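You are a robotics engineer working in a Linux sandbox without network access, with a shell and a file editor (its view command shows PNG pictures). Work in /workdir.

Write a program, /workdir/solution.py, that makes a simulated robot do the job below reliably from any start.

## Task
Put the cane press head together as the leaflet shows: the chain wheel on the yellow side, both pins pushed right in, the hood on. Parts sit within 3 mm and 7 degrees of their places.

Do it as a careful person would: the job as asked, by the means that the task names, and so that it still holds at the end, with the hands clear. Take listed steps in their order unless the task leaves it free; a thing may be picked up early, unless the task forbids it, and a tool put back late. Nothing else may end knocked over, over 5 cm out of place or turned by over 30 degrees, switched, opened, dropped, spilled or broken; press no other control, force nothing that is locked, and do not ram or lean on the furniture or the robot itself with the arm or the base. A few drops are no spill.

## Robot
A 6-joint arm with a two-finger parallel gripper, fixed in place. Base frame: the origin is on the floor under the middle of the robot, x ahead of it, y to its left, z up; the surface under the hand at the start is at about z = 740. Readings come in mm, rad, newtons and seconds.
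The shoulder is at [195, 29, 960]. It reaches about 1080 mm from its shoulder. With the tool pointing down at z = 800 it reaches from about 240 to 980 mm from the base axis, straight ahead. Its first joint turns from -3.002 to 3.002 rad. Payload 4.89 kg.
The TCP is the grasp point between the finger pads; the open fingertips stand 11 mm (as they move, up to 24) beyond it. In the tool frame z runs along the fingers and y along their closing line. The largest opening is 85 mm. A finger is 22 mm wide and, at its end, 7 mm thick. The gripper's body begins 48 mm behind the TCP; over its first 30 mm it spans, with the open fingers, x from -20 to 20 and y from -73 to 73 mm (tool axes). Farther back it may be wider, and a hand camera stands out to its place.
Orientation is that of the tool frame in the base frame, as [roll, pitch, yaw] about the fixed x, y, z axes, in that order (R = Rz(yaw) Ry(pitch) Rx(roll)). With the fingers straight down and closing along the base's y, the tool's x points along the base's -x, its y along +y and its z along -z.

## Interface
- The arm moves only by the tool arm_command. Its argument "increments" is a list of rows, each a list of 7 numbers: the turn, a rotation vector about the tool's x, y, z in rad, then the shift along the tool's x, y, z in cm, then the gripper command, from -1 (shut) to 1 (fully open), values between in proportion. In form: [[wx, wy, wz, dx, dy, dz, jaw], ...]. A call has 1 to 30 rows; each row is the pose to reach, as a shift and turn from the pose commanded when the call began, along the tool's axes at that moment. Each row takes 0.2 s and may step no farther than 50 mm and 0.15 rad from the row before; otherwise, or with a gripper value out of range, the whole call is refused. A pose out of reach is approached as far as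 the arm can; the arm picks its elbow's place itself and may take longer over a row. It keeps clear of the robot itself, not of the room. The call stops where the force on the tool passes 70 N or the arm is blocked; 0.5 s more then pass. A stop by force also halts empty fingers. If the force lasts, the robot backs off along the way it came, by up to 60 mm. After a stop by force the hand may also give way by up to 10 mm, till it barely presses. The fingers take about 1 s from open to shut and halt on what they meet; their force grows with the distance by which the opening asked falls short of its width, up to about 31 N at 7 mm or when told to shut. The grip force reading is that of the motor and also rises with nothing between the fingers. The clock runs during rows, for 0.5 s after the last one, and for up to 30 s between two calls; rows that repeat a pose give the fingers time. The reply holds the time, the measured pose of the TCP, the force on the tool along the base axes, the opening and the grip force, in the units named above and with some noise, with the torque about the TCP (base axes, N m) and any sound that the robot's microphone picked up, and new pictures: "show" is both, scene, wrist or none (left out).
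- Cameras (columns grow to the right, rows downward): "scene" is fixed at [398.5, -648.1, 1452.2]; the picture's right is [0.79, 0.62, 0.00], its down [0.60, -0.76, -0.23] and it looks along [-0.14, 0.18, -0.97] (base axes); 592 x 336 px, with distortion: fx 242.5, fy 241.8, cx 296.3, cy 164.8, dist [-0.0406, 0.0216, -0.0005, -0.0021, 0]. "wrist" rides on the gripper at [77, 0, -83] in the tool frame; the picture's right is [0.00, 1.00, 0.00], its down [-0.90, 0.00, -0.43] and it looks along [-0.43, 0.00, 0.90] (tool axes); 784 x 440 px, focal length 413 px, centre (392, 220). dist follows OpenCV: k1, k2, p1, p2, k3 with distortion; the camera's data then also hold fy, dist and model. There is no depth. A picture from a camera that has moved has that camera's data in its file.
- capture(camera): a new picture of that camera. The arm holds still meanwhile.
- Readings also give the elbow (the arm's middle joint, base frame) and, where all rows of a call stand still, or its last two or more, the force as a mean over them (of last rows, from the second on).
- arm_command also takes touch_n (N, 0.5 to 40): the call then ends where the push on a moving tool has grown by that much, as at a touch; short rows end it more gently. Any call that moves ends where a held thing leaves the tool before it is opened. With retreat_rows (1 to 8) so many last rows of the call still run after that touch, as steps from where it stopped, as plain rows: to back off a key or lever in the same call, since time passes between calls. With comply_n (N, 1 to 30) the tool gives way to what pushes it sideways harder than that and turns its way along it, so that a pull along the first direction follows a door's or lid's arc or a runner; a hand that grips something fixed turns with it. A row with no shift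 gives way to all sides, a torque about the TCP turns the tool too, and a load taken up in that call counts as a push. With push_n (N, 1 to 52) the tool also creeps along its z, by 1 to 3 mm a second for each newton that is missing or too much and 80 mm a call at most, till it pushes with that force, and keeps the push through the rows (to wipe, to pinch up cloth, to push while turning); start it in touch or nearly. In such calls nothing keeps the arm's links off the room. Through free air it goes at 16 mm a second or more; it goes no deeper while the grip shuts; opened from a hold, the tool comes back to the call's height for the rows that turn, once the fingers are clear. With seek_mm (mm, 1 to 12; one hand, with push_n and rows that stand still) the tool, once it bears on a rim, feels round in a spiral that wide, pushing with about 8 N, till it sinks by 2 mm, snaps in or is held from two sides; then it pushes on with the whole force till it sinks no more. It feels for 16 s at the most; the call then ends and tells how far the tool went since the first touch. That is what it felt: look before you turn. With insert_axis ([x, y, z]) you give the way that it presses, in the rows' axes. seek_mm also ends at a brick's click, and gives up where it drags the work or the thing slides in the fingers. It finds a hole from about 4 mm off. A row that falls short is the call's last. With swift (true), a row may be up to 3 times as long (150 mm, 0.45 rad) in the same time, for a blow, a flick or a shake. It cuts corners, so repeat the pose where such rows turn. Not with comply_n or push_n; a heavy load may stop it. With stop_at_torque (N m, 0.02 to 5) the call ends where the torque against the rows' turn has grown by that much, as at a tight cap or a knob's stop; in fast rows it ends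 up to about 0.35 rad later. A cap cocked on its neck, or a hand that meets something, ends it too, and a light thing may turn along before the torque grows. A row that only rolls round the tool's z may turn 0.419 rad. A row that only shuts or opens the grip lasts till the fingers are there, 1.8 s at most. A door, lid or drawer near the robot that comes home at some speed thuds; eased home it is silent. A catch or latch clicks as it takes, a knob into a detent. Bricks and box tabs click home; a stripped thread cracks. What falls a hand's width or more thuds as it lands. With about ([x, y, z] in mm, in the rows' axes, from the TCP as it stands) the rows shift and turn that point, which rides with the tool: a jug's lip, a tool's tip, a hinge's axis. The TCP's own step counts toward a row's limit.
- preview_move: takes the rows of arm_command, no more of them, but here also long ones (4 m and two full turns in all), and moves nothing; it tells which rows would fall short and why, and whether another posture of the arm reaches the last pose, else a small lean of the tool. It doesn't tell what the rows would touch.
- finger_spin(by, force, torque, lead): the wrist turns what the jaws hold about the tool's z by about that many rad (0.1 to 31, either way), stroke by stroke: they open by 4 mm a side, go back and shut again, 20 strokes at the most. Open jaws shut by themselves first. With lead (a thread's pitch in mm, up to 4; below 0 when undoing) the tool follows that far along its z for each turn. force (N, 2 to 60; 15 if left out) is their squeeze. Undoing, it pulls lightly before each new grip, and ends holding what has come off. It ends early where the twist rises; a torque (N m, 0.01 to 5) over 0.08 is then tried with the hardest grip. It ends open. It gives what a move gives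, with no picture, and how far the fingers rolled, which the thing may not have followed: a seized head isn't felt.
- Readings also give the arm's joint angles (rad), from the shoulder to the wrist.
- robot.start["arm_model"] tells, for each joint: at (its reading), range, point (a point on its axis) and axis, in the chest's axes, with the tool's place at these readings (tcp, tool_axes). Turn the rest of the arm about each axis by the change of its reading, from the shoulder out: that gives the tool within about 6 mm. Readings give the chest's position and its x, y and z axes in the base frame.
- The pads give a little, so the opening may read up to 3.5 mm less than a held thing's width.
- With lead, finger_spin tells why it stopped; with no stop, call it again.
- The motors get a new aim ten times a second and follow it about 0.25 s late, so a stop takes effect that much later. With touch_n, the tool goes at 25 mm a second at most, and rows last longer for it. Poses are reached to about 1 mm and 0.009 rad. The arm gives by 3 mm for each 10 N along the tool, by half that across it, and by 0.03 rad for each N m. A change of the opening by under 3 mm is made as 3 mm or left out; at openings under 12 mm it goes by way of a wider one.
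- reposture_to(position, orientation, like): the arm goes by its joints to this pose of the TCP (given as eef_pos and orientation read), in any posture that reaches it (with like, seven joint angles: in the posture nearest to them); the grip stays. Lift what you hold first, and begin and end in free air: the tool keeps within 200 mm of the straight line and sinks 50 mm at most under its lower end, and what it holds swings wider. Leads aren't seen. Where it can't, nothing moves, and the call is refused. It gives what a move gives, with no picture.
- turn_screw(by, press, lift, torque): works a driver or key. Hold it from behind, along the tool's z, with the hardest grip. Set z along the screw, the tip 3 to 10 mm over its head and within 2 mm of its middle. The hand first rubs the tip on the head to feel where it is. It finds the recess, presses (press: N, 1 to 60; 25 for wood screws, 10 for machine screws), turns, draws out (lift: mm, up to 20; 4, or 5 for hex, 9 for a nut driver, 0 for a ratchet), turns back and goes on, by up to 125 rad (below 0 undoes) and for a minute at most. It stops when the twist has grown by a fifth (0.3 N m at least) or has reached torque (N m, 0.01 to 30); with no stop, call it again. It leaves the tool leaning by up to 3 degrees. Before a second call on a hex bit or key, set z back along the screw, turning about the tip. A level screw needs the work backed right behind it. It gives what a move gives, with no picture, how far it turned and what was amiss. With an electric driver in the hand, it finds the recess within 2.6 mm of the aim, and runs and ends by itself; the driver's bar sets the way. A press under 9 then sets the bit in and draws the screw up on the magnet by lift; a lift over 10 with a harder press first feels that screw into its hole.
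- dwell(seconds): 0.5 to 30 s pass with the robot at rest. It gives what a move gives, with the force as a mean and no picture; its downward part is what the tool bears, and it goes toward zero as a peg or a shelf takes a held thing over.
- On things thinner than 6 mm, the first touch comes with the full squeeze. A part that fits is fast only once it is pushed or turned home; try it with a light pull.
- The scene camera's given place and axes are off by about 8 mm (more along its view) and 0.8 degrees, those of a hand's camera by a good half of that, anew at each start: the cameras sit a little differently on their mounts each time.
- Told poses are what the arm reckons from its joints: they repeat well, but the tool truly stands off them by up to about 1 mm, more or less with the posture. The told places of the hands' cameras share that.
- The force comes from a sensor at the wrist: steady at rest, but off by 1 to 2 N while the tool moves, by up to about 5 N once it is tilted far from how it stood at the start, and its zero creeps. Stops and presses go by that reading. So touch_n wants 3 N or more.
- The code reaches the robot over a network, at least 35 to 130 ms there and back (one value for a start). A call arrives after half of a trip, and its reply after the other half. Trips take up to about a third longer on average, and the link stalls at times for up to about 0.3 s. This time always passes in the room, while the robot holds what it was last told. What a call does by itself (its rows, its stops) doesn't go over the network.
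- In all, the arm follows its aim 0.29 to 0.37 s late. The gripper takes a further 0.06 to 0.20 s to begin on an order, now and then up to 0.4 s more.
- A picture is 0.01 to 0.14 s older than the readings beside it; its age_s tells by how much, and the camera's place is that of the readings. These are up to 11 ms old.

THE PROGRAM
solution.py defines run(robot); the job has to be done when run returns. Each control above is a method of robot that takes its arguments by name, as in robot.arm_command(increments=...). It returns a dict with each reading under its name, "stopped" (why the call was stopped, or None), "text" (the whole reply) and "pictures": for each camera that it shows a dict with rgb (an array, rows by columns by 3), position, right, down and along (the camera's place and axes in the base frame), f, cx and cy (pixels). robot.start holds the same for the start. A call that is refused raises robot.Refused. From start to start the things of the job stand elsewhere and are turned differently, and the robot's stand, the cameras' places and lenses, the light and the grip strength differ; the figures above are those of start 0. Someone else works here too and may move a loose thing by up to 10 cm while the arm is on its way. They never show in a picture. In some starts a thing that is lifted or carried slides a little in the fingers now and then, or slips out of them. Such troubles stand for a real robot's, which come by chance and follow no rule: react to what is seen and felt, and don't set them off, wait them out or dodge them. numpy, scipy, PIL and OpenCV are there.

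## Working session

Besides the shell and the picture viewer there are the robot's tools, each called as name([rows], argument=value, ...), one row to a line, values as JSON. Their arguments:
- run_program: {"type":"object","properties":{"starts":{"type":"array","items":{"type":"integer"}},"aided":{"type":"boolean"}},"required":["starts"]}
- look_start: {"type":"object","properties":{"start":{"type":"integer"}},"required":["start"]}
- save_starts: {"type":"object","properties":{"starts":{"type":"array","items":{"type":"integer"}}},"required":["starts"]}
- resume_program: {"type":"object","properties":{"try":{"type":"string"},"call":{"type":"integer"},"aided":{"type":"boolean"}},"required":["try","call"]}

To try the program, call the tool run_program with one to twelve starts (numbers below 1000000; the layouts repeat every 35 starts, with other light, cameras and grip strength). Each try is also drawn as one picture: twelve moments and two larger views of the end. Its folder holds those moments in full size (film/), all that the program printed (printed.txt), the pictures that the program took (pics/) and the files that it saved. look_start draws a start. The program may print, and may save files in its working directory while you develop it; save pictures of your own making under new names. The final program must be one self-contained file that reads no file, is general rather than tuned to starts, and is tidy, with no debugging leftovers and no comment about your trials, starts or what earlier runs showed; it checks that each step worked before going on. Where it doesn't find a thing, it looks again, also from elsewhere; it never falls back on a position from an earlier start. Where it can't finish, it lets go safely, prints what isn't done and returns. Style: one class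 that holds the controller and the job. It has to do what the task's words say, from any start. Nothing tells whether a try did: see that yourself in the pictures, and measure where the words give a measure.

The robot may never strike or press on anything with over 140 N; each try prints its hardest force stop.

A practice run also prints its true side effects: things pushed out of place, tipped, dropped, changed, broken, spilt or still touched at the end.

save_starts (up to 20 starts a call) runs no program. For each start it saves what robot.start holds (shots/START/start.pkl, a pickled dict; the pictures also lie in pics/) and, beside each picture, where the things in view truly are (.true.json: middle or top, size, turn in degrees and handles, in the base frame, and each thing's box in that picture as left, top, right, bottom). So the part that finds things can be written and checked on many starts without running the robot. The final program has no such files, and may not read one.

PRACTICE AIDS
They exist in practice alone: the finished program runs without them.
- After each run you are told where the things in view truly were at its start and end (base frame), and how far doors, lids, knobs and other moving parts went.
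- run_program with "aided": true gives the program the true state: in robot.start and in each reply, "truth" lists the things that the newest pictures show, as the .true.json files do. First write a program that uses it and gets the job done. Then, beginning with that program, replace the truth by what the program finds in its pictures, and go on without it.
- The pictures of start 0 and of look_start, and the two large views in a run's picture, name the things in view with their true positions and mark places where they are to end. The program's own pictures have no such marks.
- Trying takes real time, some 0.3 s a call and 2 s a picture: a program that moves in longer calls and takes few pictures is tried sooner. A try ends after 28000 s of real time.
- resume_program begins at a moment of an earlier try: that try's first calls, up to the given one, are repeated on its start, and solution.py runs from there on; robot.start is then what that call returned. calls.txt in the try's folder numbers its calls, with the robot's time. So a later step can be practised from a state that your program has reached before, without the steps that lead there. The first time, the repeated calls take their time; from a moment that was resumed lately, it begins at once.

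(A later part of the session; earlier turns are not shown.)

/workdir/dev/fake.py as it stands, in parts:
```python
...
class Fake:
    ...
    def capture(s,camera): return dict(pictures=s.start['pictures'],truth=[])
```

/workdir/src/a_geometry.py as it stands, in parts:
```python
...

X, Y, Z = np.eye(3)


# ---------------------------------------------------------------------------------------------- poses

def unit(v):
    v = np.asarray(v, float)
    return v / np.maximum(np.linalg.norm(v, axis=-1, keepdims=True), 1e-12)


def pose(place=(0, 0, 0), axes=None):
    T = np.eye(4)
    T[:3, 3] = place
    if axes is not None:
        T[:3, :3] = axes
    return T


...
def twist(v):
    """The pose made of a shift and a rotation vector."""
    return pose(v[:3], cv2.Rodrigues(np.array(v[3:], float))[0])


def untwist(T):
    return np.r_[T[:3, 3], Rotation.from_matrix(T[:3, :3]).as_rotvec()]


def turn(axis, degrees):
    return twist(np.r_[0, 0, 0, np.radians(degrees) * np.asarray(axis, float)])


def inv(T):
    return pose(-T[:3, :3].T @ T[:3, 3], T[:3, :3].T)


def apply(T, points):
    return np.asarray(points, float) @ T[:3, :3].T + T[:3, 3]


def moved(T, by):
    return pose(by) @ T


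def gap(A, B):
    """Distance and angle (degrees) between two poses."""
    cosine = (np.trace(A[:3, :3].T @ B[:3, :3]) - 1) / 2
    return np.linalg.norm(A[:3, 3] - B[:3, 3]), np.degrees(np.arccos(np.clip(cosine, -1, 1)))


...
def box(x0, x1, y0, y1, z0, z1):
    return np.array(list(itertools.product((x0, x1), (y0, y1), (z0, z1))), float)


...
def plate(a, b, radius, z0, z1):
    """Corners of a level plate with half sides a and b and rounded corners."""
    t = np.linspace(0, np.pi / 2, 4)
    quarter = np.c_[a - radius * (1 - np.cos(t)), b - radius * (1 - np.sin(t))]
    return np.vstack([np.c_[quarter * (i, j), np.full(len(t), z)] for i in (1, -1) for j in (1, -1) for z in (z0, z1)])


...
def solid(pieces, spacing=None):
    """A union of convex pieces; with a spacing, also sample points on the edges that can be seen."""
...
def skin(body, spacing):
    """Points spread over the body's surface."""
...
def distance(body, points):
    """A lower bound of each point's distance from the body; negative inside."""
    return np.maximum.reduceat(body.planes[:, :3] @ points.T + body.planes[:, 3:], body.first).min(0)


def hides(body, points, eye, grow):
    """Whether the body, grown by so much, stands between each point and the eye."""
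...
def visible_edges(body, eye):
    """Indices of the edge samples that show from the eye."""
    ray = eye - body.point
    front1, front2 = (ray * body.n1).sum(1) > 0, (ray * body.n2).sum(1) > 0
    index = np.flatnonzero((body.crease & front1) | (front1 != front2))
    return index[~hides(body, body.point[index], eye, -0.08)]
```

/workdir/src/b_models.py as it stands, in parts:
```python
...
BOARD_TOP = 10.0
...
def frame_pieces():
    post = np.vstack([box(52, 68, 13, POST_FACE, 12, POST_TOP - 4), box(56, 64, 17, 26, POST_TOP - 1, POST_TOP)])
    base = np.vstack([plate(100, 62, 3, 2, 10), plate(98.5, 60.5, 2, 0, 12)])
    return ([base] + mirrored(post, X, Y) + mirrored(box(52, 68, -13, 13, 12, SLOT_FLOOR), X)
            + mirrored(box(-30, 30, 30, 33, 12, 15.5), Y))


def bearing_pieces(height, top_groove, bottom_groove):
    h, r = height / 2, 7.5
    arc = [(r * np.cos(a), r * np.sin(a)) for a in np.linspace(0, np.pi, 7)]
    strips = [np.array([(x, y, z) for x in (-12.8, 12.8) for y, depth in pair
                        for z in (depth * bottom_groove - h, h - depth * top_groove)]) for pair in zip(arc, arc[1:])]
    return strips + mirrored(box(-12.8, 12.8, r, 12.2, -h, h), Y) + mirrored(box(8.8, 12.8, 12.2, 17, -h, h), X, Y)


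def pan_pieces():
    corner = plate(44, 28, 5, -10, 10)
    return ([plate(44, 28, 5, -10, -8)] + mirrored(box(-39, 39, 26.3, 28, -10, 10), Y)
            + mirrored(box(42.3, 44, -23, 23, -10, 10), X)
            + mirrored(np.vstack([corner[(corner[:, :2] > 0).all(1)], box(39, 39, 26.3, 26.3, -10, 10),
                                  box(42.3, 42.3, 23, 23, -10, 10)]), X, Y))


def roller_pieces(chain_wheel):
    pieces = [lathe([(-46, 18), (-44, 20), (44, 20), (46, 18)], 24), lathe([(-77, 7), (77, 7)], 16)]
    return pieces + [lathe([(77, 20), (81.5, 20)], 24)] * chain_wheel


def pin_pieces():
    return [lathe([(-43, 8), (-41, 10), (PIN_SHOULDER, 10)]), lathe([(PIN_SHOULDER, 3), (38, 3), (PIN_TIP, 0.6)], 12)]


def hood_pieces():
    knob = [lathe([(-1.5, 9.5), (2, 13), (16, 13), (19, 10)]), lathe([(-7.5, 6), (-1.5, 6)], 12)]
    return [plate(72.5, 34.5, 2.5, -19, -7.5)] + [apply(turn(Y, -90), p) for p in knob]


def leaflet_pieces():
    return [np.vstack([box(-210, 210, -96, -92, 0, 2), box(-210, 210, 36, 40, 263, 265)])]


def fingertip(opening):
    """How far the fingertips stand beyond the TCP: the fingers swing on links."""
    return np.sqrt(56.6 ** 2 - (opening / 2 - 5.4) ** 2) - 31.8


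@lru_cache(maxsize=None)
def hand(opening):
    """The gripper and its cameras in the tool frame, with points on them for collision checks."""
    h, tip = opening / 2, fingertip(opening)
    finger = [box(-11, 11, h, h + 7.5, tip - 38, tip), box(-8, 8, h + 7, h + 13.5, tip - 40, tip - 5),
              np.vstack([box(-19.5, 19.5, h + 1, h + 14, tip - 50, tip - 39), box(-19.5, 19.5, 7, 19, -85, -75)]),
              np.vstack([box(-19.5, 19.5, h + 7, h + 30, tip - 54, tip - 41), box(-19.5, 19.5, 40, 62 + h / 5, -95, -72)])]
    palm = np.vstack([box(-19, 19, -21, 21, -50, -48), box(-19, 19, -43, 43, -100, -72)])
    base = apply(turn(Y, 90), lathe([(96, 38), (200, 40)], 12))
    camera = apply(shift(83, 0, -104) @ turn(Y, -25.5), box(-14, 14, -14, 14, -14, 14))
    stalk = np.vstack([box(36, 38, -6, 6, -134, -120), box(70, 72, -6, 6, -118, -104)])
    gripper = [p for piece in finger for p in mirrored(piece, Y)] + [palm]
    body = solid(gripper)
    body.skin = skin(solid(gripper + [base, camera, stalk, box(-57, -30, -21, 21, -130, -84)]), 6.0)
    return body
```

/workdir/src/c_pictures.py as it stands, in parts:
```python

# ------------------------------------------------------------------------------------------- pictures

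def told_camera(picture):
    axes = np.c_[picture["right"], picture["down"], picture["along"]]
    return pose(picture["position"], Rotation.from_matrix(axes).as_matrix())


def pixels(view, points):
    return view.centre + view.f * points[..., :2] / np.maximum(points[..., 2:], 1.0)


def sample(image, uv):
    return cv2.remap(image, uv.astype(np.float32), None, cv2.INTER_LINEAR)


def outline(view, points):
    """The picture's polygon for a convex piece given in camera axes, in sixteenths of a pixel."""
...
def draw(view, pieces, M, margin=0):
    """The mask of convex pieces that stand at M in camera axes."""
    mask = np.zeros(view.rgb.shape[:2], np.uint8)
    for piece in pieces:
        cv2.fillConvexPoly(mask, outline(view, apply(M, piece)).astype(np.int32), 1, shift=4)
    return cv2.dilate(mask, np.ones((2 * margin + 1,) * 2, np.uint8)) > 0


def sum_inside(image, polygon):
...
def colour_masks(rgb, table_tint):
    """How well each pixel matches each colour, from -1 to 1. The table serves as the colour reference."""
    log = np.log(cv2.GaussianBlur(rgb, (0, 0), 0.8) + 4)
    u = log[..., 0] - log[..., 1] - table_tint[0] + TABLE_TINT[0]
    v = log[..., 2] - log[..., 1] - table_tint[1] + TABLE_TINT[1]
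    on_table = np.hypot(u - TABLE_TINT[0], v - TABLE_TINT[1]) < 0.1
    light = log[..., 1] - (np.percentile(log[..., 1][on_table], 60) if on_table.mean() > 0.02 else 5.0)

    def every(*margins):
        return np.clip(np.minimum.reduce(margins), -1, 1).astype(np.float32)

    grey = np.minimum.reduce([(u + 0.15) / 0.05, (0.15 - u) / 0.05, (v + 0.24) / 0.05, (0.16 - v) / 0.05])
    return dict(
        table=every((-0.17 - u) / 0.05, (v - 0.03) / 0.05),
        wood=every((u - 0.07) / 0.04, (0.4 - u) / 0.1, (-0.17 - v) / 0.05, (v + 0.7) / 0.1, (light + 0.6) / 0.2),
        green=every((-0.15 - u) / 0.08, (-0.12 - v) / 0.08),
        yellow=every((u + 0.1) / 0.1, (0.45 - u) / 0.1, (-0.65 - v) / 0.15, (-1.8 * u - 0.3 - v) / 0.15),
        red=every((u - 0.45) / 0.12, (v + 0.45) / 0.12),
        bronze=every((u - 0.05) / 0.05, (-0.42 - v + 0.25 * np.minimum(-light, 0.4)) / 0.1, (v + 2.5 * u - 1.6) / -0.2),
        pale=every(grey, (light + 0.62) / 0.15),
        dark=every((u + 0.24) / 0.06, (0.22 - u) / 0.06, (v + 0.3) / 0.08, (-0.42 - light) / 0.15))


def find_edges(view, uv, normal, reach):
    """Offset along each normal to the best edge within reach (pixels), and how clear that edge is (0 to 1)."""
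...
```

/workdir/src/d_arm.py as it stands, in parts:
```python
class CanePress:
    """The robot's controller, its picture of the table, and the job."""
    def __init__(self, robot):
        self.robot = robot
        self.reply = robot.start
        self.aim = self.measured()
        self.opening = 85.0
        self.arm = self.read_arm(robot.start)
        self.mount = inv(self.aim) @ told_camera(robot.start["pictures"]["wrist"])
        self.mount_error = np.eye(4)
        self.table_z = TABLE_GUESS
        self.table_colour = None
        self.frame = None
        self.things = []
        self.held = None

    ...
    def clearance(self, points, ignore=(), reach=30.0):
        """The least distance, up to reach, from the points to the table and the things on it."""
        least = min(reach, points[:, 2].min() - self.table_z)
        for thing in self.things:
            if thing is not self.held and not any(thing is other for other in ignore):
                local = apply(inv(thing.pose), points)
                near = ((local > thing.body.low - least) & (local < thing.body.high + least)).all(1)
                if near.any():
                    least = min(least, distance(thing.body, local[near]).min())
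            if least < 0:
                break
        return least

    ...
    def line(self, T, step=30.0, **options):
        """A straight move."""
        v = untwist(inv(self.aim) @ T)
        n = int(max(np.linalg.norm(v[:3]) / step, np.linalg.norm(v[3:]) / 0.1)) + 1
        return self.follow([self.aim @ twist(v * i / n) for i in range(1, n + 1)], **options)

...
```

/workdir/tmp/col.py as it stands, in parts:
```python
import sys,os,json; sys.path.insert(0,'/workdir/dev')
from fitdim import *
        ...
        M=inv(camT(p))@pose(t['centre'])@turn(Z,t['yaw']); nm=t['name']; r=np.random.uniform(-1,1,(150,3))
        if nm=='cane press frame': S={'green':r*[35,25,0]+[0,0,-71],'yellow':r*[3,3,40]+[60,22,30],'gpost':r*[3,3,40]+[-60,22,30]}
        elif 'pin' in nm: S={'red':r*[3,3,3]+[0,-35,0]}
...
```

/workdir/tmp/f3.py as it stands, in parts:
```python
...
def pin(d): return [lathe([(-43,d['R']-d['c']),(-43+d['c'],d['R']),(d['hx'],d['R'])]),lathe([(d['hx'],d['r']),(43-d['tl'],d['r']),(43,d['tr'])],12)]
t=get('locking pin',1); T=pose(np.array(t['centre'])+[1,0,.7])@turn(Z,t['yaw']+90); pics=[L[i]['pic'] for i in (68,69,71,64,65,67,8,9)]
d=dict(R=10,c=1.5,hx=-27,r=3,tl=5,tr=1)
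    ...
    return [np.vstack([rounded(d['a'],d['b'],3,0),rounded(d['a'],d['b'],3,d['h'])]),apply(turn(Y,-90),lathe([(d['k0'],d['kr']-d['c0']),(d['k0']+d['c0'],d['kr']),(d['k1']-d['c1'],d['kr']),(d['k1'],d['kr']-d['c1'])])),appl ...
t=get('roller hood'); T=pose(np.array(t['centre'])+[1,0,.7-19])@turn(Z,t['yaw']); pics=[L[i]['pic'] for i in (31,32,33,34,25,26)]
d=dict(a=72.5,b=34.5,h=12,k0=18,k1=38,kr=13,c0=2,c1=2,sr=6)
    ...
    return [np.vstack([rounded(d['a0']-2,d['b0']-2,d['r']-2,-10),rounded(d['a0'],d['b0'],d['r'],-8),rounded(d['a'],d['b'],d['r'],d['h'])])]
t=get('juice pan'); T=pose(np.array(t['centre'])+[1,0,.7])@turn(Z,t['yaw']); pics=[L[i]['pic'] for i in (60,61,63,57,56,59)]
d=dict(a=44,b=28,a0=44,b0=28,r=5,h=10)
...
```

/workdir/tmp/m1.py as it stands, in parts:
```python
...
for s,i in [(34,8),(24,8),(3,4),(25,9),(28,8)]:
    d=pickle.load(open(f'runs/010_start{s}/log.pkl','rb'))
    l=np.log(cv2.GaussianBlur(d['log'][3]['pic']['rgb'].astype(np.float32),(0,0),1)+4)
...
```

View /workdir/tmp/a.png

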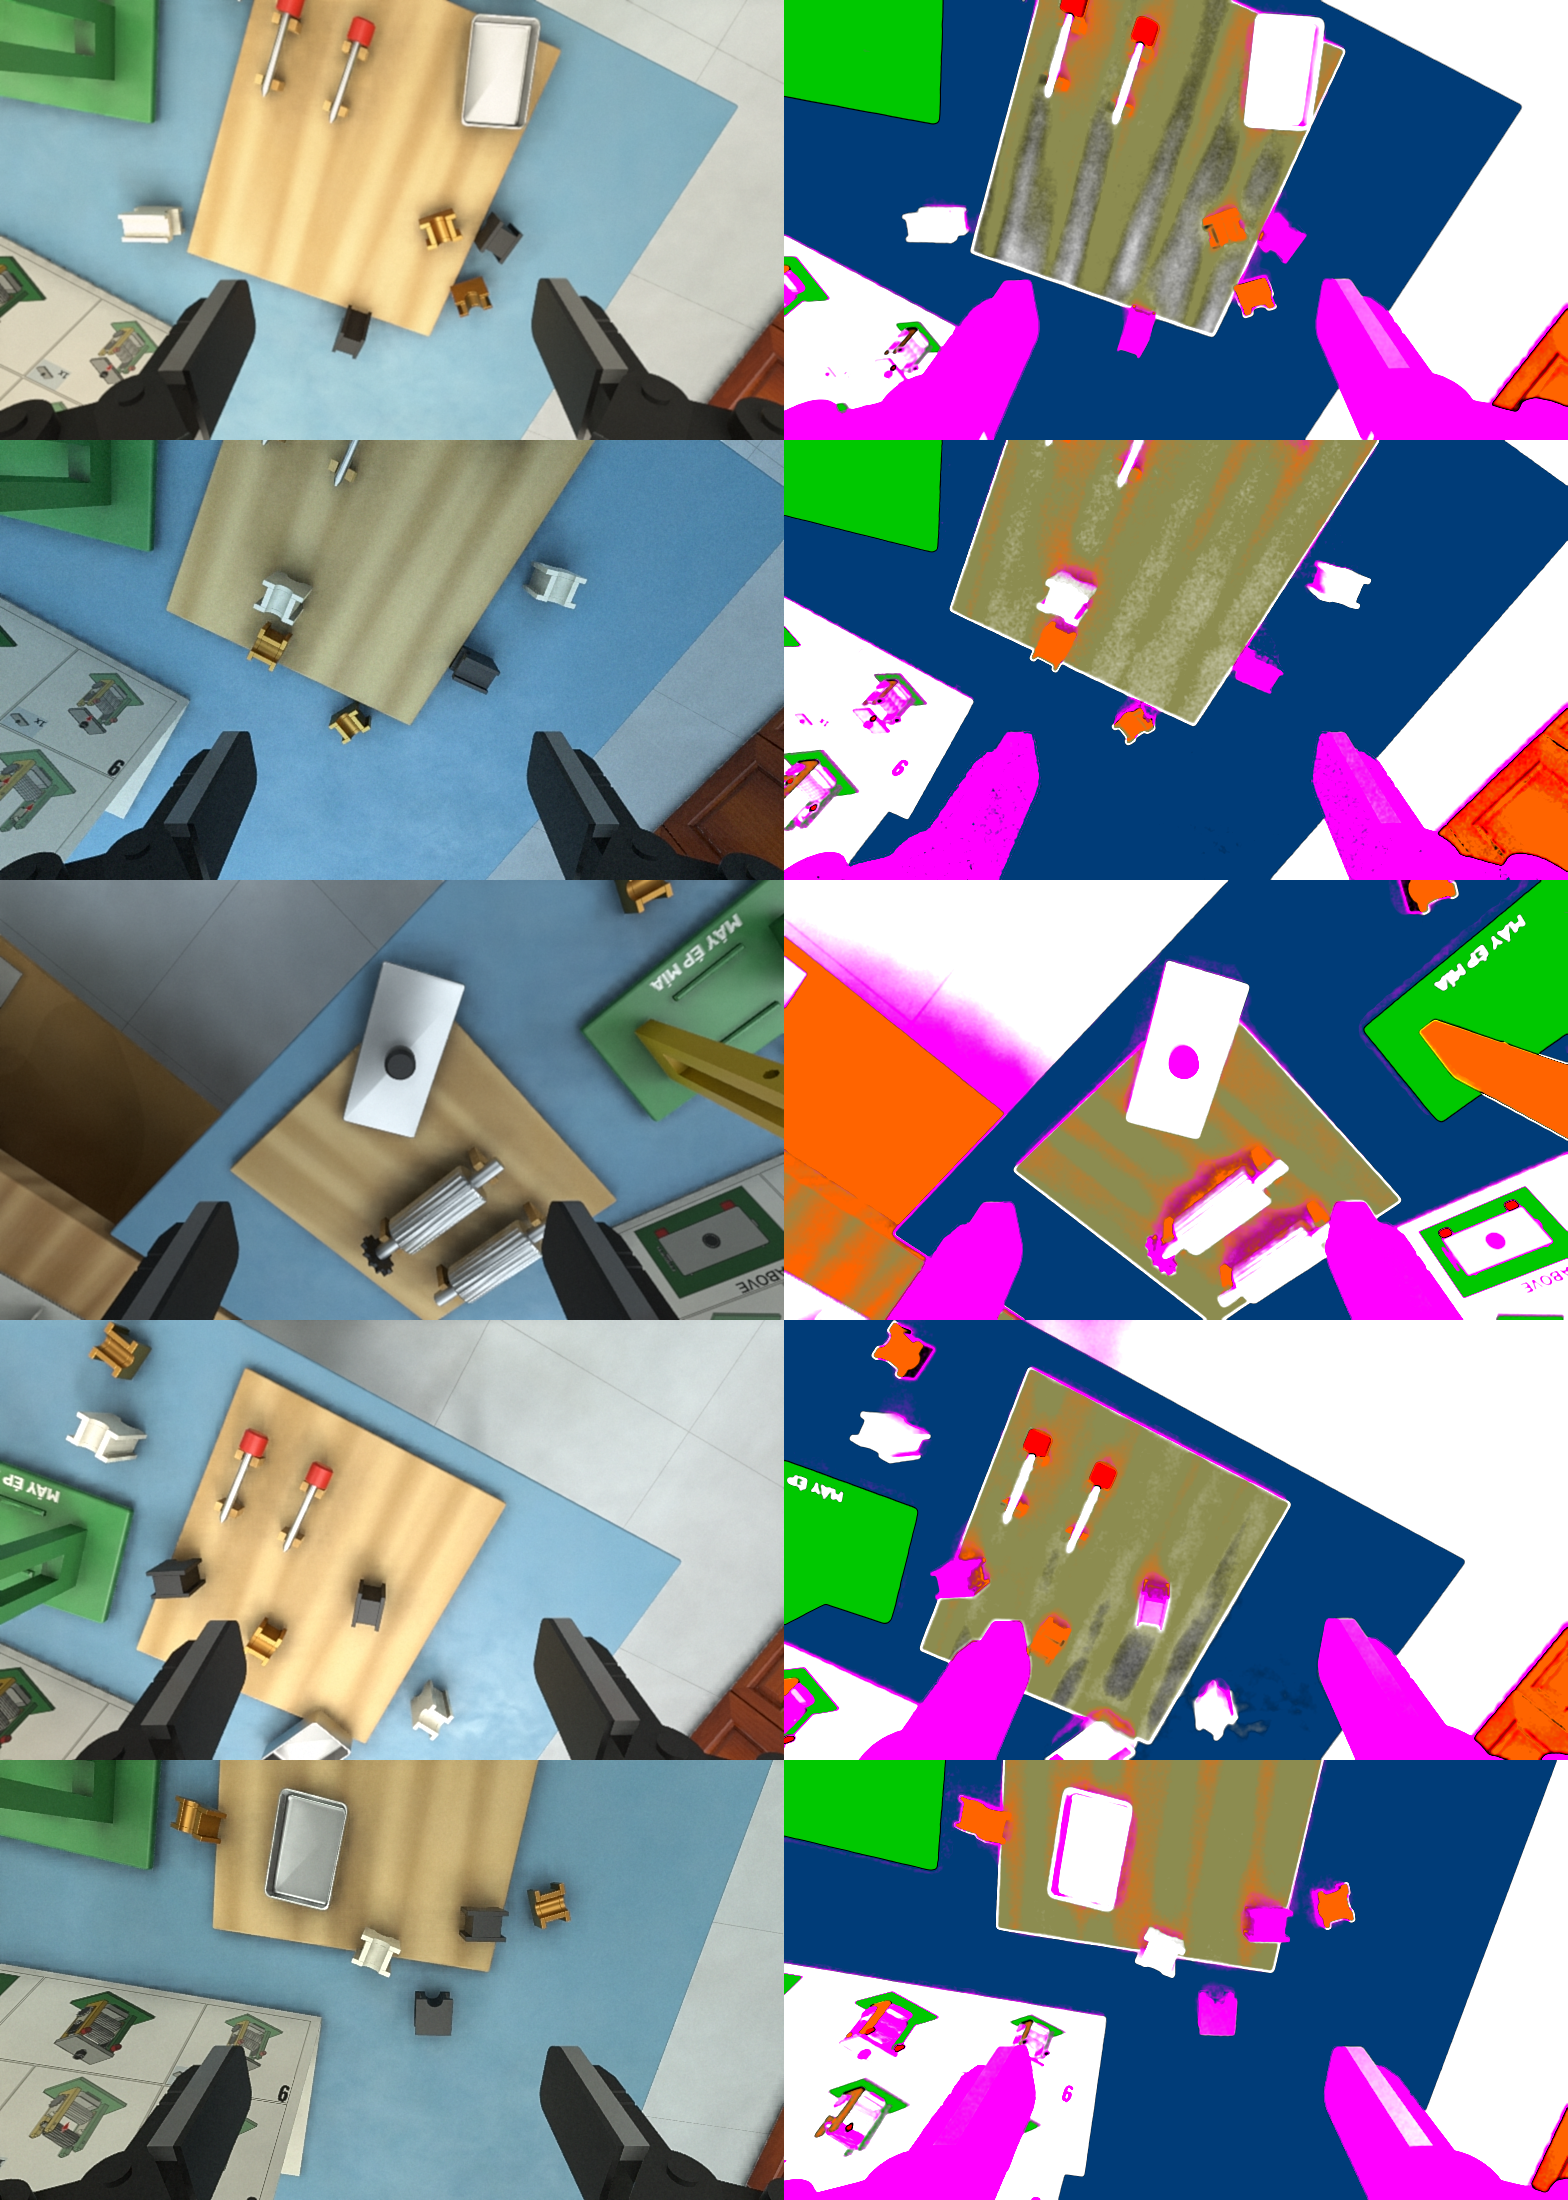

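```bash
cd /workdir && python - <<'E'
s=open('src/b_models.py').read()
s=s.replace('''def leaflet_pieces():
    return [np.vstack([box(-210, 210, -96, -92, 0, 2), box(-210, 210, 36, 40, 263, 265)])]
''','''def leaflet_pieces():
    return [np.vstack([box(-210, 210, -96, 96, 0, 0), box(-210, 210, 56, 58, 265, 265)])]


def make_kind(name, pieces, patches, spacing, symmetry, rests=(), tilt=0, grasps=()):
    """Patches are coloured convex pieces; rests are the ways it can lie; symmetry leaves it looking the same."""
    body = solid(pieces, spacing)
    tilts = [np.eye(4)] + [turn(axis, tilt) for axis in (X, -X, Y, -Y) if tilt]
    return Record(name=name, body=body, patches=patches, symmetry=[np.eye(4)] + symmetry, grasps=list(grasps),
                  rests=[t @ rest for rest in (np.eye(4), *rests) for t in tilts], skin=skin(body, max(4.0, spacing)),
                  size=np.linalg.norm(body.high - body.low))


def bearing_kind(name, colour, height, top_groove, bottom_groove):
    symmetry = [turn(Z, 180)] + [turn(X, 180), turn(Y, 180)] * (top_groove == bottom_groove)
    patch = box(-12.3, 12.3, -16, 16, 0.5 - height / 2, height / 2 - 0.5)
    return make_kind(name, bearing_pieces(height, top_groove, bottom_groove), [(colour, patch)], 2.5, symmetry,
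                     [turn(X, 90), turn(Y, 90)], 22)


def make_kinds():
    half = [turn(Z, 180)]
    frame, drive, pin, hood, leaflet = frame_pieces(), roller_pieces(True), pin_pieces(), hood_pieces(), leaflet_pieces()
    posts = [("yellow" if post[0, 0] > 0 else "green", post) for post in frame[1:5]]
    board = box(-130, 130, -150, 150, 0, BOARD_TOP)
    steel = [("pale", piece) for piece in drive[:2]]
    kinds = [make_kind("frame", frame, [("green", frame[0])] + posts, 5, []),
             make_kind("leaflet", leaflet, [("paper", leaflet[0])], 14, []),
             make_kind("board", [board], [("wood", board)], 12, half),
             make_kind("hood", hood, [("pale", hood[0]), ("dark", hood[1])], 4, half),
             make_kind("drive roller", drive, steel + [("dark", drive[2])], 4, []),
             make_kind("plain roller", drive[:2], steel, 4, half),
             make_kind("pan", pan_pieces(), [("pale", plate(44, 28, 5, -10, 10))], 4, half),
             make_kind("pin", pin, [("red", pin[0]), ("pale", pin[1])], 3, []),
             bearing_kind("nylon bearing", "pale", 42, 1, 1),
             bearing_kind("cap bearing", "dark", 36, 0, 1),
             bearing_kind("bronze bearing", "bronze", 22, 1, 0)]
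    return {kind.name: kind for kind in kinds}
''')
open('src/b_models.py','w').write(s)
s=open('src/a_geometry.py').read()
s=s.replace('''X, Y, Z = np.eye(3)
''','''X, Y, Z = np.eye(3)
TABLE_GUESS = 740.0
TABLE_TINT = (-0.29, 0.15)  # log red/green and log blue/green of the table in white light
LINK_RADIUS = 60.0
TRAVEL_ROOM = 20.0
''')
open('src/a_geometry.py','w').write(s)
s=open('src/d_arm.py').read()
s=s.replace('''        self.table_colour = None
''','''        self.table_tint = TABLE_TINT
        self.kinds = make_kinds()
''').replace("local > thing.body.low - least) & (local < thing.body.high","local > thing.kind.body.low - least) & (local < thing.kind.body.high").replace("distance(thing.body,","distance(thing.kind.body,")
open('src/d_arm.py','w').write(s)
s=open('src/c_pictures.py').read()
s=s.replace('''        pale=every(grey''','''        paper=every((u + 0.15) / 0.05, (0.15 - u) / 0.05, (v + 0.3) / 0.05, (0.05 - v) / 0.05),
        pale=every(grey''')
open('src/c_pictures.py','w').write(s)
E
cat > src/e_vision.py <<'E'

    # ---------------------------------------------------------------------------------------- seeing

    def make_view(self, picture):
        rgb = np.asarray(picture["rgb"], np.float32)
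        view = Record(told=told_camera(picture), f=picture["f"], centre=np.array([picture["cx"], picture["cy"]]) - 0.5)
        if np.any(picture.get("dist", 0)):
            lens = np.array([[view.f, 0, view.centre[0]], [0, picture.get("fy", view.f), view.centre[1]], [0, 0, 1]])
            square = np.array([[view.f, 0, view.centre[0]], [0, view.f, view.centre[1]], [0, 0, 1]])
            rgb = cv2.undistort(rgb, lens, np.array(picture["dist"], float), None, square)
        view.rgb, view.smooth = rgb, cv2.GaussianBlur(rgb, (0, 0), 0.7)
        view.masks, view.fingers = colour_masks(rgb, self.table_tint), round(self.width())
        return view

    def look(self):
        return self.make_view(self.robot.capture(camera="wrist")["pictures"]["wrist"])

    def camera(self, view):
        return view.told @ self.mount_error

    def project(self, view, points):
        return pixels(view, apply(inv(self.camera(view)), points))

    def evidence(self, view, colour, ignore=()):
        """Where the colour shows and no known thing accounts for it. Hidden pixels do not count against it."""
        image = view.masks[colour].copy()
        known = np.ones(image.shape, np.float32)
        for thing in self.things:
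            if thing.kind.name != "board" and not any(thing is other for other in ignore):
                M = inv(self.camera(view)) @ thing.pose
                alike = thing.kind.name in LOOKALIKES.get(colour, ()) or any(c == colour for c, _ in thing.kind.patches)
                covered = draw(view, thing.kind.body.pieces, M, 2 * alike)
                image[covered] = 0 if alike else np.maximum(image[covered], 0)
                known[covered] = 0 if alike else image[covered]
        in_front = draw(view, hand(view.fingers).pieces, inv(self.mount @ self.mount_error), 7)
        image[in_front] = known[in_front] = 0
        return image, known

    def mosaic(self, views, images, centre, radius, height):
        """The mean of the images over a level grid, 4 mm a cell. Returns the cells' places and the means."""
        ticks = np.arange(-radius, radius + 1, 4.0)
        cells = np.dstack([*np.meshgrid(ticks + centre[0], ticks + centre[1]), np.full((len(ticks),) * 2, height)])
        total, weight = 0, 0.3
        for view, (image, known) in zip(views, images):
            uv = self.project(view, cells)
            total, weight = total + sample(image, uv), weight + sample(known, uv)
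        return cells, total / weight

    def on_table(self, place):
        return self.table_edge is None or cv2.pointPolygonTest(self.table_edge, (place[0], place[1]), True) > -5

    def ground(self, place):
        """The height of what lies under a place: a board or the table."""
        boards = [thing for thing in self.things if thing.kind.name == "board"]
        above = np.r_[place[:2], self.table_z + BOARD_TOP / 2][None]
        return self.table_z + BOARD_TOP * any(distance(b.kind.body, apply(inv(b.pose), above))[0] < 0 for b in boards)

    def stood(self, kind, place, attitude):
        """The pose of a thing with this attitude that stands on the ground at a place."""
        return moved(attitude, (*place[:2], self.ground(place) - apply(attitude, kind.body.corners)[:, 2].min()))

    def candidates(self, kind, views, images, centre, radius, count):
        """Places where a blob of the kind's main colour and size stands out from its surroundings."""
        piece = kind.patches[0][1]
        width = np.sqrt(np.prod(np.ptp(piece, axis=0)[:2])) / 4
        height = self.table_z + (22 if kind.size < 200 else BOARD_TOP)
        cells, mean = self.mosaic(views, images, centre, radius + 3 * width, height)
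        blob = cv2.GaussianBlur(mean, (0, 0), 0.3 * width)
        score = blob - 0.6 * cv2.GaussianBlur(mean, (0, 0), 0.9 * width)
        peaks = (score == cv2.dilate(score, np.ones((int(width) | 1,) * 2, np.uint8))) & (blob > -0.3) & (score > 0.15)
        places = cells[peaks][np.argsort(-score[peaks])]
        return [p for p in places if self.on_table(p) and np.linalg.norm((p - centre)[:2]) < radius * 1.42][:count]

    def coverage(self, kind, T, sheets):
        """How much of the kind's colours its silhouette gathers in the views, as a share of its area."""
        total = area = 0.0
        for view, to_camera, images in sheets:
            for colour, piece in kind.patches:
                points = apply(to_camera @ T, piece)
                total += sum_inside(images[colour][0], outline(view, points))
        return total

    def polish(self, kind, T, sheets, turning):
        """Climbs to the nearby pose with the best coverage."""
        best = self.coverage(kind, T, sheets)
        level = kind.size > 200
        moves = [m for k, m in enumerate(np.diag([1, 1, 1] + [3 / kind.size] * 3)) if (k < 3 or turning) and not (level and 1 < k < 5)]
        for size in np.array([0.1, 0.05, 0.02]) * kind.size ** 0.75 * 2.5:
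            for _ in range(5):
                before = best
                for move in moves:
                    for sign in (1, -1):
                        S = nudged(T, move * sign * size)
                        score = self.coverage(kind, S, sheets)
                        if score > best:
                            best, T = score, S
                            break
                if best == before:
                    break
        return best, T

    def edge_rows(self, kind, T, view, reach, blockers):
        """Measures the model's edges in a view: offsets, weights, lengths, and slopes for the pose and the mount."""
        body, camera = kind.body, self.camera(view)
        M = inv(camera) @ T
        index = visible_edges(body, inv(M)[:3, 3])
        points = apply(M, body.point[index])
        uv = pixels(view, points)
        shown = (points[:, 2] > 20) & ((uv > reach + 2) & (uv < np.array(view.rgb.shape[1::-1]) - reach - 3)).all(1)
        gripper = hand(view.fingers), camera @ inv(self.mount @ self.mount_error), 2.0
        for other, S, grow in [gripper] + blockers:
            if shown.any():
                shown[shown] = ~hides(other, apply(inv(S) @ camera, points[shown]), apply(inv(S), camera[:3, 3]), grow)
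        if not shown.any():
            return np.zeros((0, 15))
        index, points, uv = index[shown], points[shown], uv[shown]
        tangent = pixels(view, points + body.step[index] @ M[:3, :3].T) - uv
        normal = unit(tangent)[:, ::-1] * (1, -1)
        offset, clear = find_edges(view, uv, normal, reach)
        slope = np.c_[normal, -(normal * points[:, :2]).sum(1) / points[:, 2]] * view.f / points[:, 2:]
        push = slope @ camera[:3, :3].T
        return np.c_[offset, clear, np.linalg.norm(tangent, axis=1), push, np.cross(body.point[index] @ T[:3, :3].T, push),
                     -slope, -np.cross(points, slope)]

    def blockers(self, T, size, views, ignore):
        """The known things that may hide something at this pose."""
        near = []
        for thing in self.things:
            if thing.kind.name != "board" and not any(thing is other for other in ignore):
                middle = apply(inv(thing.pose), T[:3, 3])[None]
                eyes = [apply(inv(thing.pose), self.camera(view)[:3, 3]) for view in views]
                if any(hides(thing.kind.body, middle, eye, size * 0.7)[0] for eye in eyes):
                    near.append((thing.kind.body, thing.pose, -0.3))
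        return near

    def fit(self, kind, T, views, reaches, leeway, ignore=(), axes=np.eye(3), calibrate=False):
        """Fits a model's edges to the views. The leeway (mm and degrees, along axes) holds it near where it began."""
        stiffness = np.zeros((12, 12))
        both = np.kron(np.eye(2), axes)
        stiffness[:6, :6] = both @ np.diag((np.array(leeway) * DEGREES) ** -2.0) @ both.T
        stiffness[6:, 6:] = np.diag((np.array([5, 5, 5, 1, 1, 1]) * DEGREES * (1 if calibrate else 1e-6)) ** -2.0)
        start, blockers = T, self.blockers(T, kind.size, views, ignore)
        for reach in reaches:
            rows = np.vstack([self.edge_rows(kind, T, view, reach, blockers) for view in views])
            offset, clear, length, J = rows[:, 0], rows[:, 1], rows[:, 2], rows[:, 3:]
            strain = np.r_[T[:3, 3] - start[:3, 3], untwist(T @ inv(start))[3:], untwist(self.mount_error) * calibrate]
            step = np.zeros(12)
            for scale in (0.8, 0.5, 0.35, 0.3):
                weight = clear * np.minimum(length / 5, 1) / (1 + ((offset - J @ step) / (scale * reach)) ** 2) ** 2
                step = np.linalg.solve(J.T @ (J * weight[:, None]) + stiffness, J.T @ (weight * offset) - stiffness @ strain)
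            T = nudged(T, step[:6])
            if calibrate:
                self.mount_error = self.mount_error @ twist(step[6:])
        matched = length @ (clear * np.exp(-((offset - J @ step) / 0.7) ** 2))
        return Record(kind=kind, pose=T, support=matched / max(length.sum(), 1), length=length.sum(),
                      score=matched - 0.25 * length.sum())

    def leeway(self, kind):
        return (30, 30, 0.3, 0.01, 0.01, 10) if kind.size > 200 else (8, 8, 8, 15, 15, 15)

    def locate(self, kind, views, centre, radius, count=3, ignore=(), guesses=()):
        """The best pose of a thing of this kind near a place, or None."""
        colours = {colour for colour, _ in kind.patches}
        sheets = [(v, inv(self.camera(v)), {c: self.evidence(v, c, ignore) for c in colours}) for v in views]
        main = [images[kind.patches[0][0]] for _, _, images in sheets]
        best = None
        for place in self.candidates(kind, views, main, centre, radius, count):
            near = [s for s in sheets if sample(s[2][kind.patches[0][0]][1], self.project(s[0], place + box(-20, 20, -20, 20, 0, 0))[None]).any()]
            middle = kind.patches[0][1].mean(0)
            attitudes = [turn(Z, yaw) @ rest for rest in kind.rests for yaw in range(0, 180 if kind.symmetry[1:] else 360, 15)]
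            starts = [self.stood(kind, place - apply(A, middle), A) for A in attitudes]
            first = max(starts, key=lambda T: self.coverage(kind, T, near))
            offset = self.polish(kind, first, near, False)[1][:3, 3] - first[:3, 3]
            starts = sorted((moved(T, offset) for T in starts), key=lambda T: -self.coverage(kind, T, near))
            starts = distinct(starts, kind, 3 + len(kind.rests) // 3, 20)
            polished = sorted((self.polish(kind, T, near, True) for T in starts), key=lambda pair: -pair[0])
            flips = [np.eye(4)] + [turn(X, 180)] * (len(kind.rests) > 1 and len(kind.symmetry) < 3)
            for T in distinct([T for _, T in polished], kind, 9, 8):
                for flip in flips:
                    found = self.fit(kind, T @ flip, [s[0] for s in near], (6, 4, 3, 2, 2, 1.5), self.leeway(kind), ignore)
                    found.cover = self.coverage(kind, found.pose, near)
                    found.merit = found.score + found.cover * 12 / kind.size
                    if best is None or found.merit > best.merit:
                        best = found
        return best
E
cat >> src/a_geometry.py <<'E'
E
python - <<'E'
s=open('/workdir/src/a_geometry.py').read()
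s=s.replace('''def gap(A, B):''','''def nudged(T, v):
    """The pose shifted, and turned about its own place, along the base's axes."""
    return pose(T[:3, 3] + v[:3], twist(v)[:3, :3] @ T[:3, :3])


def distinct(poses, kind, count, degrees):
    """The first so many poses that differ from each other in attitude."""
    kept = []
    for T in poses:
        if len(kept) < count and all(gap(T @ S, other)[1] > degrees for other in kept for S in kind.symmetry):
            kept.append(T)
    return kept


def gap(A, B):''').replace('''TABLE_GUESS =''','''DEGREES = np.r_[1, 1, 1, np.radians([1, 1, 1])]  # turns a twist in mm and degrees into mm and rad
LOOKALIKES = dict(pale=("leaflet", "frame"), dark=("leaflet", "pan", "plain roller"), bronze=("leaflet", "frame", "pin", "drive roller", "plain roller"), red=("leaflet",), green=("leaflet",))
TABLE_GUESS =''')
open('/workdir/src/a_geometry.py','w').write(s)
s=open('/workdir/src/d_arm.py').read()
s=s.replace('''        self.kinds =''','''        self.table_edge = None
        self.kinds =''')
open('/workdir/src/d_arm.py','w').write(s)
E
cat > dev/off.py <<'E'
# offline helpers
import pickle,sys,time,os
import numpy as np,cv2
src=''.join(open('/workdir/src/'+f).read() for f in sorted(os.listdir('/workdir/src')) if f.endswith('.py'))
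open('/workdir/tmp/built.py','w').write(src)
sys.path.insert(0,'/workdir/tmp')
from built import *
import built
NAMES={'cane press frame':'frame','juice pan':'pan','locking pin':'pin','roller hood':'hood','cane press head leaflet':'leaflet','cane bearing board':'board','cane roller board':'board'}
def truths(lists):
    out={}
    for L in lists:
        for t in L:
            n=NAMES.get(t['name'],t['name'])
            if not any(np.linalg.norm(np.subtract(t['centre'],o['centre']))<3 for o in out.get(n,[])): out.setdefault(n,[]).append(t)
    return out
def overlay(c,view,things=None,k=1):
    im=cv2.resize(np.clip(view.rgb[...,::-1],0,255).astype(np.uint8),None,fx=k,fy=k,interpolation=cv2.INTER_CUBIC)
    for t in (things or c.things):
        M=inv(c.camera(view))@t.pose; b=t.kind.body; i=visible_edges(b,inv(M)[:3,3])
        A=apply(M,b.point[i]-b.step[i]*.3);B=apply(M,b.point[i]+b.step[i]*.3); ok=A[:,2]>20
        for a,b_ in zip(pixels(view,A[ok]),pixels(view,B[ok])):
            if abs(a).max()<3000: cv2.line(im,tuple((((a+.5)*k-.5)*16).astype(int).tolist()),tuple((((b_+.5)*k-.5)*16).astype(int).tolist()),(255,0,255),1,cv2.LINE_AA,4)
    return im
def crop(c,view,t,size=200,things=None,half=None,plain=False):
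    uv=c.project(view,apply(t.pose,t.kind.body.corners)); m=(uv.min(0)+uv.max(0))/2; h=half or np.ptp(uv,axis=0).max()*.65
    k=size/2/h
    v=Record(**vars(view)); A=np.array([[k,0,size/2-k*m[0]],[0,k,size/2-k*m[1]]])
    v.rgb=255*(np.clip(cv2.warpAffine(view.rgb,A,(size,size),flags=cv2.INTER_CUBIC),0,255)/255)**.75; v.f=view.f*k; v.centre=view.centre*k+A[:,2]
    if plain: return v.rgb[...,::-1].astype(np.uint8).copy()
    return overlay(c,v,things or [t])
def grid(ims,cols,path):
    ims=list(ims)
    while len(ims)%cols: ims.append(ims[0]*0)
    cv2.imwrite(path,np.vstack([np.hstack(ims[i:i+cols]) for i in range(0,len(ims),cols)]))
def label(im,s):
    cv2.putText(im,str(s),(3,14),0,.45,(0,0,0),3); cv2.putText(im,str(s),(3,14),0,.45,(0,255,255),1); return im
E
cat > tmp/v1.py <<'E'
sys_path=__import__('sys').path.insert(0,'/workdir/dev')
from off import *
for s in map(int,sys.argv[1:]):
    d=pickle.load(open(f'runs/010_start{s}/log.pkl','rb'))
    c=CanePress(Record(start=d['start'])); TR=truths([e['truth'] for e in d['log']])
    V=[c.make_view(d['start']['pictures']['wrist'])]+[c.make_view(e['pic']) for e in d['log']]
    K=c.kinds['frame']; t0=time.time()
    f=c.locate(K,V[:2],np.array([400,0,740.]),900)
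    tr=TR['frame'][0]
    def rep(f): return '%s sup %.2f len %d'%(np.round([*(f.pose[:3,3]-[*tr['centre'][:2],740]),(np.degrees(np.arctan2(f.pose[1,0],f.pose[0,0]))-tr['yaw']+180)%360-180],1),f.support,f.length)
    print(s,'scan',f and rep(f),round(time.time()-t0,1),end=' | ')
    f=c.locate(K,V[2:5],np.array(tr['centre']),100)
    print(rep(f),end=' | ')
    f=c.fit(K,f.pose,V[2:5],(12,8,6,4,3,2,2,1.5,1.5),(30,30,10,.01,.01,10),calibrate=True)
    print(rep(f),(untwist(c.mount_error)/DEGREES).round(2),end=' ')
    f=c.fit(K,f.pose,V[2:],(3,2,2,1.5,1.5),(30,30,10,.01,.01,10),calibrate=True)
    print(rep(f),(untwist(c.mount_error)/DEGREES).round(2),round(time.time()-t0,1))
E
python tmp/v1.py 3 4 9 13 15 21 24 25 27 28 30 34
```

```text
Traceback (most recent call last):
  File "/workdir/tmp/v1.py", line 8, in <module>
    f=c.locate(K,V[:2],np.array([400,0,740.]),900)
  File "/workdir/tmp/built.py", line 753, in locate
    found = self.fit(kind, T @ flip, [s[0] for s in near], (6, 4, 3, 2, 2, 1.5), self.leeway(kind), ignore)
  File "/workdir/tmp/built.py", line 717, in fit
    rows = np.vstack([self.edge_rows(kind, T, view, reach, blockers) for view in views])
ValueError: need at least one array to concatenate
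```

```bash
cd /workdir && python - <<'E'
s=open('src/e_vision.py').read()
s=s.replace("total + sample(image, uv), weight","total + (sample(image, uv) + sample(known, uv)) / 2, weight")
s=s.replace(" & (blob > -0.3) & (score > 0.15)"," & (score > 0.08)")
s=s.replace('"""The mean of the images over a level grid, 4 mm a cell. Returns the cells\' places and the means."""','"""A level grid, 4 mm a cell, and the share of the views that show the colour at each cell."""')
open('src/e_vision.py','w').write(s)
E
python tmp/v1.py 3 4 9 13 15 21 24 25 27 28 30 34
```

```text
3 scan [10.4 -6.1  0.1 -0.5] sup 0.50 len 3801 0.4 | [ 0.7  0.   0.4 -0.7] sup 0.28 len 11572 | [0.9 1.3 0.1 0.1] sup 0.62 len 11529 [-0.03 -5.21  4.78  0.31  0.2  -0.03] [0.9 1.2 0.6 0. ] sup 0.57 len 26098 [ 0.32 -5.05  4.31  0.3   0.13  0.05] 1.2
4 scan [-6.8  2.7  0.1 -1.3] sup 0.44 len 4456 0.4 | [ 0.1  2.8 -0.9  2.3] sup 0.28 len 11302 | [-0.1 -1.2 -1.3  0.3] sup 0.62 len 11314 [-3.7   2.5  -0.04  0.01 -0.18  0.05] [-0.2 -1.  -0.3  0.4] sup 0.59 len 24450 [-3.55  3.25 -0.39  0.   -0.18 -0.05] 1.2
9 scan [ 79.  51.   0. 158.] sup 0.20 len 2371 0.6 | [ 1.  -0.4  0.3 -0.9] sup 0.30 len 10728 | [1.8 0.8 0.1 0. ] sup 0.66 len 10844 [-1.05 -3.84  5.13  0.05  0.33 -0.36] [1.7 0.8 0.6 0.1] sup 0.62 len 23696 [-1.2  -4.03  4.73 -0.04  0.35 -0.42] 1.4
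13 scan [-6.3  2.6 -0.3 -0.1] sup 0.44 len 3835 0.4 | [-3.6  1.  -1.2 -0.2] sup 0.27 len 11426 | [-1.1  1.7  0.  -0.1] sup 0.54 len 11253 [ 2.04  2.98 -6.06 -0.06 -0.08 -0.06] [-1.1  1.6  0.3  0.4] sup 0.50 len 25029 [ 0.88  3.02 -6.02 -0.06  0.12 -0.43] 1.2
15 scan [ 25.9 -52.    0.  -90.1] sup 0.52 len 617 0.3 | [-3.  -4.6  0.5 -4.1] sup 0.20 len 11499 | [-0.7  0.9  0.5 -0.4] sup 0.68 len 11748 [ 5.24 -4.83  2.25  0.32  0.22  0.28] [-0.6  1.   0.8 -0.4] sup 0.62 len 26619 [ 5.4  -4.87  2.49  0.28  0.19  0.26] 1.4
21 scan [ 9.6 -1.9  0.1 -1.3] sup 0.54 len 2887 0.3 | [ 3.5  0.9  0.8 -0.9] sup 0.27 len 11368 | [ 0.4  0.8  0.9 -0.8] sup 0.58 len 11447 [-0.79 -4.39  2.14  0.4  -0.18 -0.14] [ 0.5  0.8  2.1 -0.3] sup 0.57 len 26149 [-1.7  -4.54  1.09  0.27 -0.03 -0.52] 1.2
24 scan [-0.3  2.6 -0.  -0.1] sup 0.50 len 2049 0.5 | [ 0.6 -0.2  0.  -0.1] sup 0.31 len 11604 | [-1.  -1.3  0.1 -0.2] sup 0.67 len 11279 [ 0.58 -0.02 -9.42  0.06 -0.23  0.08] [-1.  -1.2  0.8 -0.1] sup 0.62 len 25704 [ 3.200e-01 -1.000e-02 -1.002e+01 -2.000e-02 -1.800e-01  1.000e-02] 1.6
25 scan [ 8.8  5.  -0.   0.6] sup 0.68 len 1095 0.2 | [ 2.8 -1.2  0.5 -0.5] sup 0.25 len 11474 | [ 0.3 -0.4  0.1  0.3] sup 0.63 len 11392 [-0.6  -0.37 -2.03  0.28  0.47  0.22] [ 0.3 -0.5  0.4  0.2] sup 0.59 len 26538 [ 0.01 -0.35 -2.02  0.25  0.36  0.3 ] 1.1
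27 scan [ 3.3  5.  -0.   1.7] sup 0.34 len 3919 0.4 | [ 5.4 -0.8 -0.9  1.4] sup 0.19 len 11527 | [-0.8 -0.9 -1.3  0.3] sup 0.54 len 11282 [-4.85  0.53 -6.72 -0.12 -0.15  0.26] [-0.8 -0.9  0.   0.4] sup 0.51 len 24655 [-5.38  0.65 -8.12 -0.23 -0.06  0.16] 1.3
28 scan [-0.2 -6.7  0.  -0.5] sup 0.53 len 3563 0.5 | [ 0.4 -0.8 -1.  -0.3] sup 0.38 len 10741 | [ 0.8 -0.5  0.9 -0.3] sup 0.65 len 10762 [-1.78  2.68 -1.17 -0.19  0.33 -0.06] [ 0.8 -0.5  0.8 -0.1] sup 0.60 len 24397 [-2.33  2.71 -1.38 -0.19  0.43 -0.2 ] 1.4
30 scan [-1.5 -1.5  0.2  0.3] sup 0.34 len 4349 0.5 | [-0.7 -4.  -0.9 -0.9] sup 0.31 len 11308 | [ 0.5 -0.4 -0.1  0.1] sup 0.67 len 11542 [ 1.26 -1.8   6.51 -0.4   0.22 -0.05] [ 0.4 -0.4  0.6  0. ] sup 0.64 len 25285 [ 1.46 -1.66  6.13 -0.45  0.19 -0.02] 1.4
34 scan [ 55.9  42.7  -0.  123.1] sup 0.18 len 2433 0.6 | [ 0.4  0.1 -0.1  1.6] sup 0.23 len 11355 | [-0.8 -1.7  0.5 -0.6] sup 0.59 len 11242 [ 1.77  3.88 -6.3  -0.12 -0.68  0.71] [-0.8 -1.7  0.4 -0.3] sup 0.54 len 24351 [ 0.75  3.69 -6.13 -0.13 -0.5   0.44] 1.5
```

```bash
cd /workdir && cat > tmp/v2.py <<'E'
sys_path=__import__('sys').path.insert(0,'/workdir/dev')
from off import *
for s in map(int,sys.argv[1:]):
    d=pickle.load(open(f'runs/010_start{s}/log.pkl','rb'))
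    c=CanePress(Record(start=d['start'])); TR=truths([e['truth'] for e in d['log']])
    V=[c.make_view(e['pic']) for e in d['log']]
    K=c.kinds['frame']; tr=TR['frame'][0]
    f=c.locate(K,V[1:4],np.array(tr['centre']),100)
    f=c.fit(K,f.pose,V[1:4],(12,8,6,4,3,2,2,1.5,1.5),(30,30,10,.01,.01,10),calibrate=True)
    f0=V[0].f; out=[]
    for k in (0.99,0.995,1,1.005,1.01):
        for v in V: v.f=f0*k
        g=c.fit(K,f.pose,V[1:],(3,2,2,1.5,1.5),(30,30,10,.01,.01,10),calibrate=True); out.append(round(g.support,3))
    for v in V: v.f=f0
    g=c.fit(K,f.pose,V[1:],(3,2,2,1.5,1.5),(30,30,10,.01,.01,10),calibrate=True)
    print(s,f0,np.array(out))
    print('   per view',[tuple((untwist(inv(g.pose)@c.fit(K,g.pose,[v],(2,1.5,1.5),(3,3,3,.01,.01,.01)).pose)[:3]).round(1).tolist()) for v in V[1:]])
grid([crop(c,v,g,600) for v in V[1:4]+V[6:9]],3,'tmp/a.png')
E
python tmp/v2.py 3 13 21 27 34 24
```

```text
3 413.1 [0.526 0.539 0.568 0.576 0.562]
   per view [(-0.1, 0.1, -0.0), (-0.1, -0.4, -0.0), (-0.1, 0.0, 0.2), (0.3, -1.2, 1.9), (-0.1, 0.5, -0.3), (-0.1, 0.2, 0.5), (0.0, -0.0, -0.0), (1.6, 0.1, -1.3), (-1.2, -0.9, 1.8)]
13 413.1 [0.468 0.49  0.507 0.507 0.503]
   per view [(-0.3, -0.1, 0.5), (-0.1, 0.3, -0.5), (-0.2, 0.1, -0.5), (-1.0, 1.1, -0.8), (-0.0, 0.1, -0.3), (0.1, 0.2, 0.0), (0.1, 0.1, 0.2), (-0.7, -0.1, 1.2), (3.7, 2.4, -3.8)]
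21 413.1 [0.497 0.551 0.574 0.567 0.557]
   per view [(-0.0, 0.0, -0.4), (0.4, -0.5, -0.4), (-0.2, 0.1, -0.2), (0.1, -0.3, 0.5), (-0.1, 0.2, -0.3), (-0.2, -0.3, 0.6), (-0.1, 0.0, 0.4), (0.5, 0.0, 0.5), (-1.4, -1.2, 1.1)]
27 413.1 [0.49  0.5   0.511 0.518 0.51 ]
   per view [(0.1, -0.1, 0.4), (-0.3, 0.4, -0.3), (-0.1, 0.2, -0.7), (-0.4, 0.2, -0.5), (-0.3, 0.6, -1.3), (0.1, 0.5, -0.4), (0.1, -0.1, 0.3), (-0.1, -0.2, -1.4), (-1.1, -0.9, 2.0)]
34 413.1 [0.518 0.533 0.54  0.54  0.533]
   per view [(-0.2, -0.0, 0.3), (0.0, 0.4, -0.2), (-0.1, 0.0, -0.3), (-0.5, 0.6, -0.2), (0.1, -0.1, 0.2), (0.4, 0.6, -0.6), (0.1, 0.2, 0.1), (1.7, -0.1, -0.9), (3.5, 3.2, -4.4)]
24 413.1 [0.591 0.607 0.616 0.608 0.592]
   per view [(0.0, 0.1, 0.0), (0.2, 0.1, -0.2), (-0.2, 0.1, 0.1), (-0.0, -0.0, -0.5), (-0.0, -0.1, 0.1), (-0.1, -0.2, 0.3), (0.1, 0.1, -0.1), (-1.6, -0.6, 1.6), (-1.0, -0.9, 0.9)]
```

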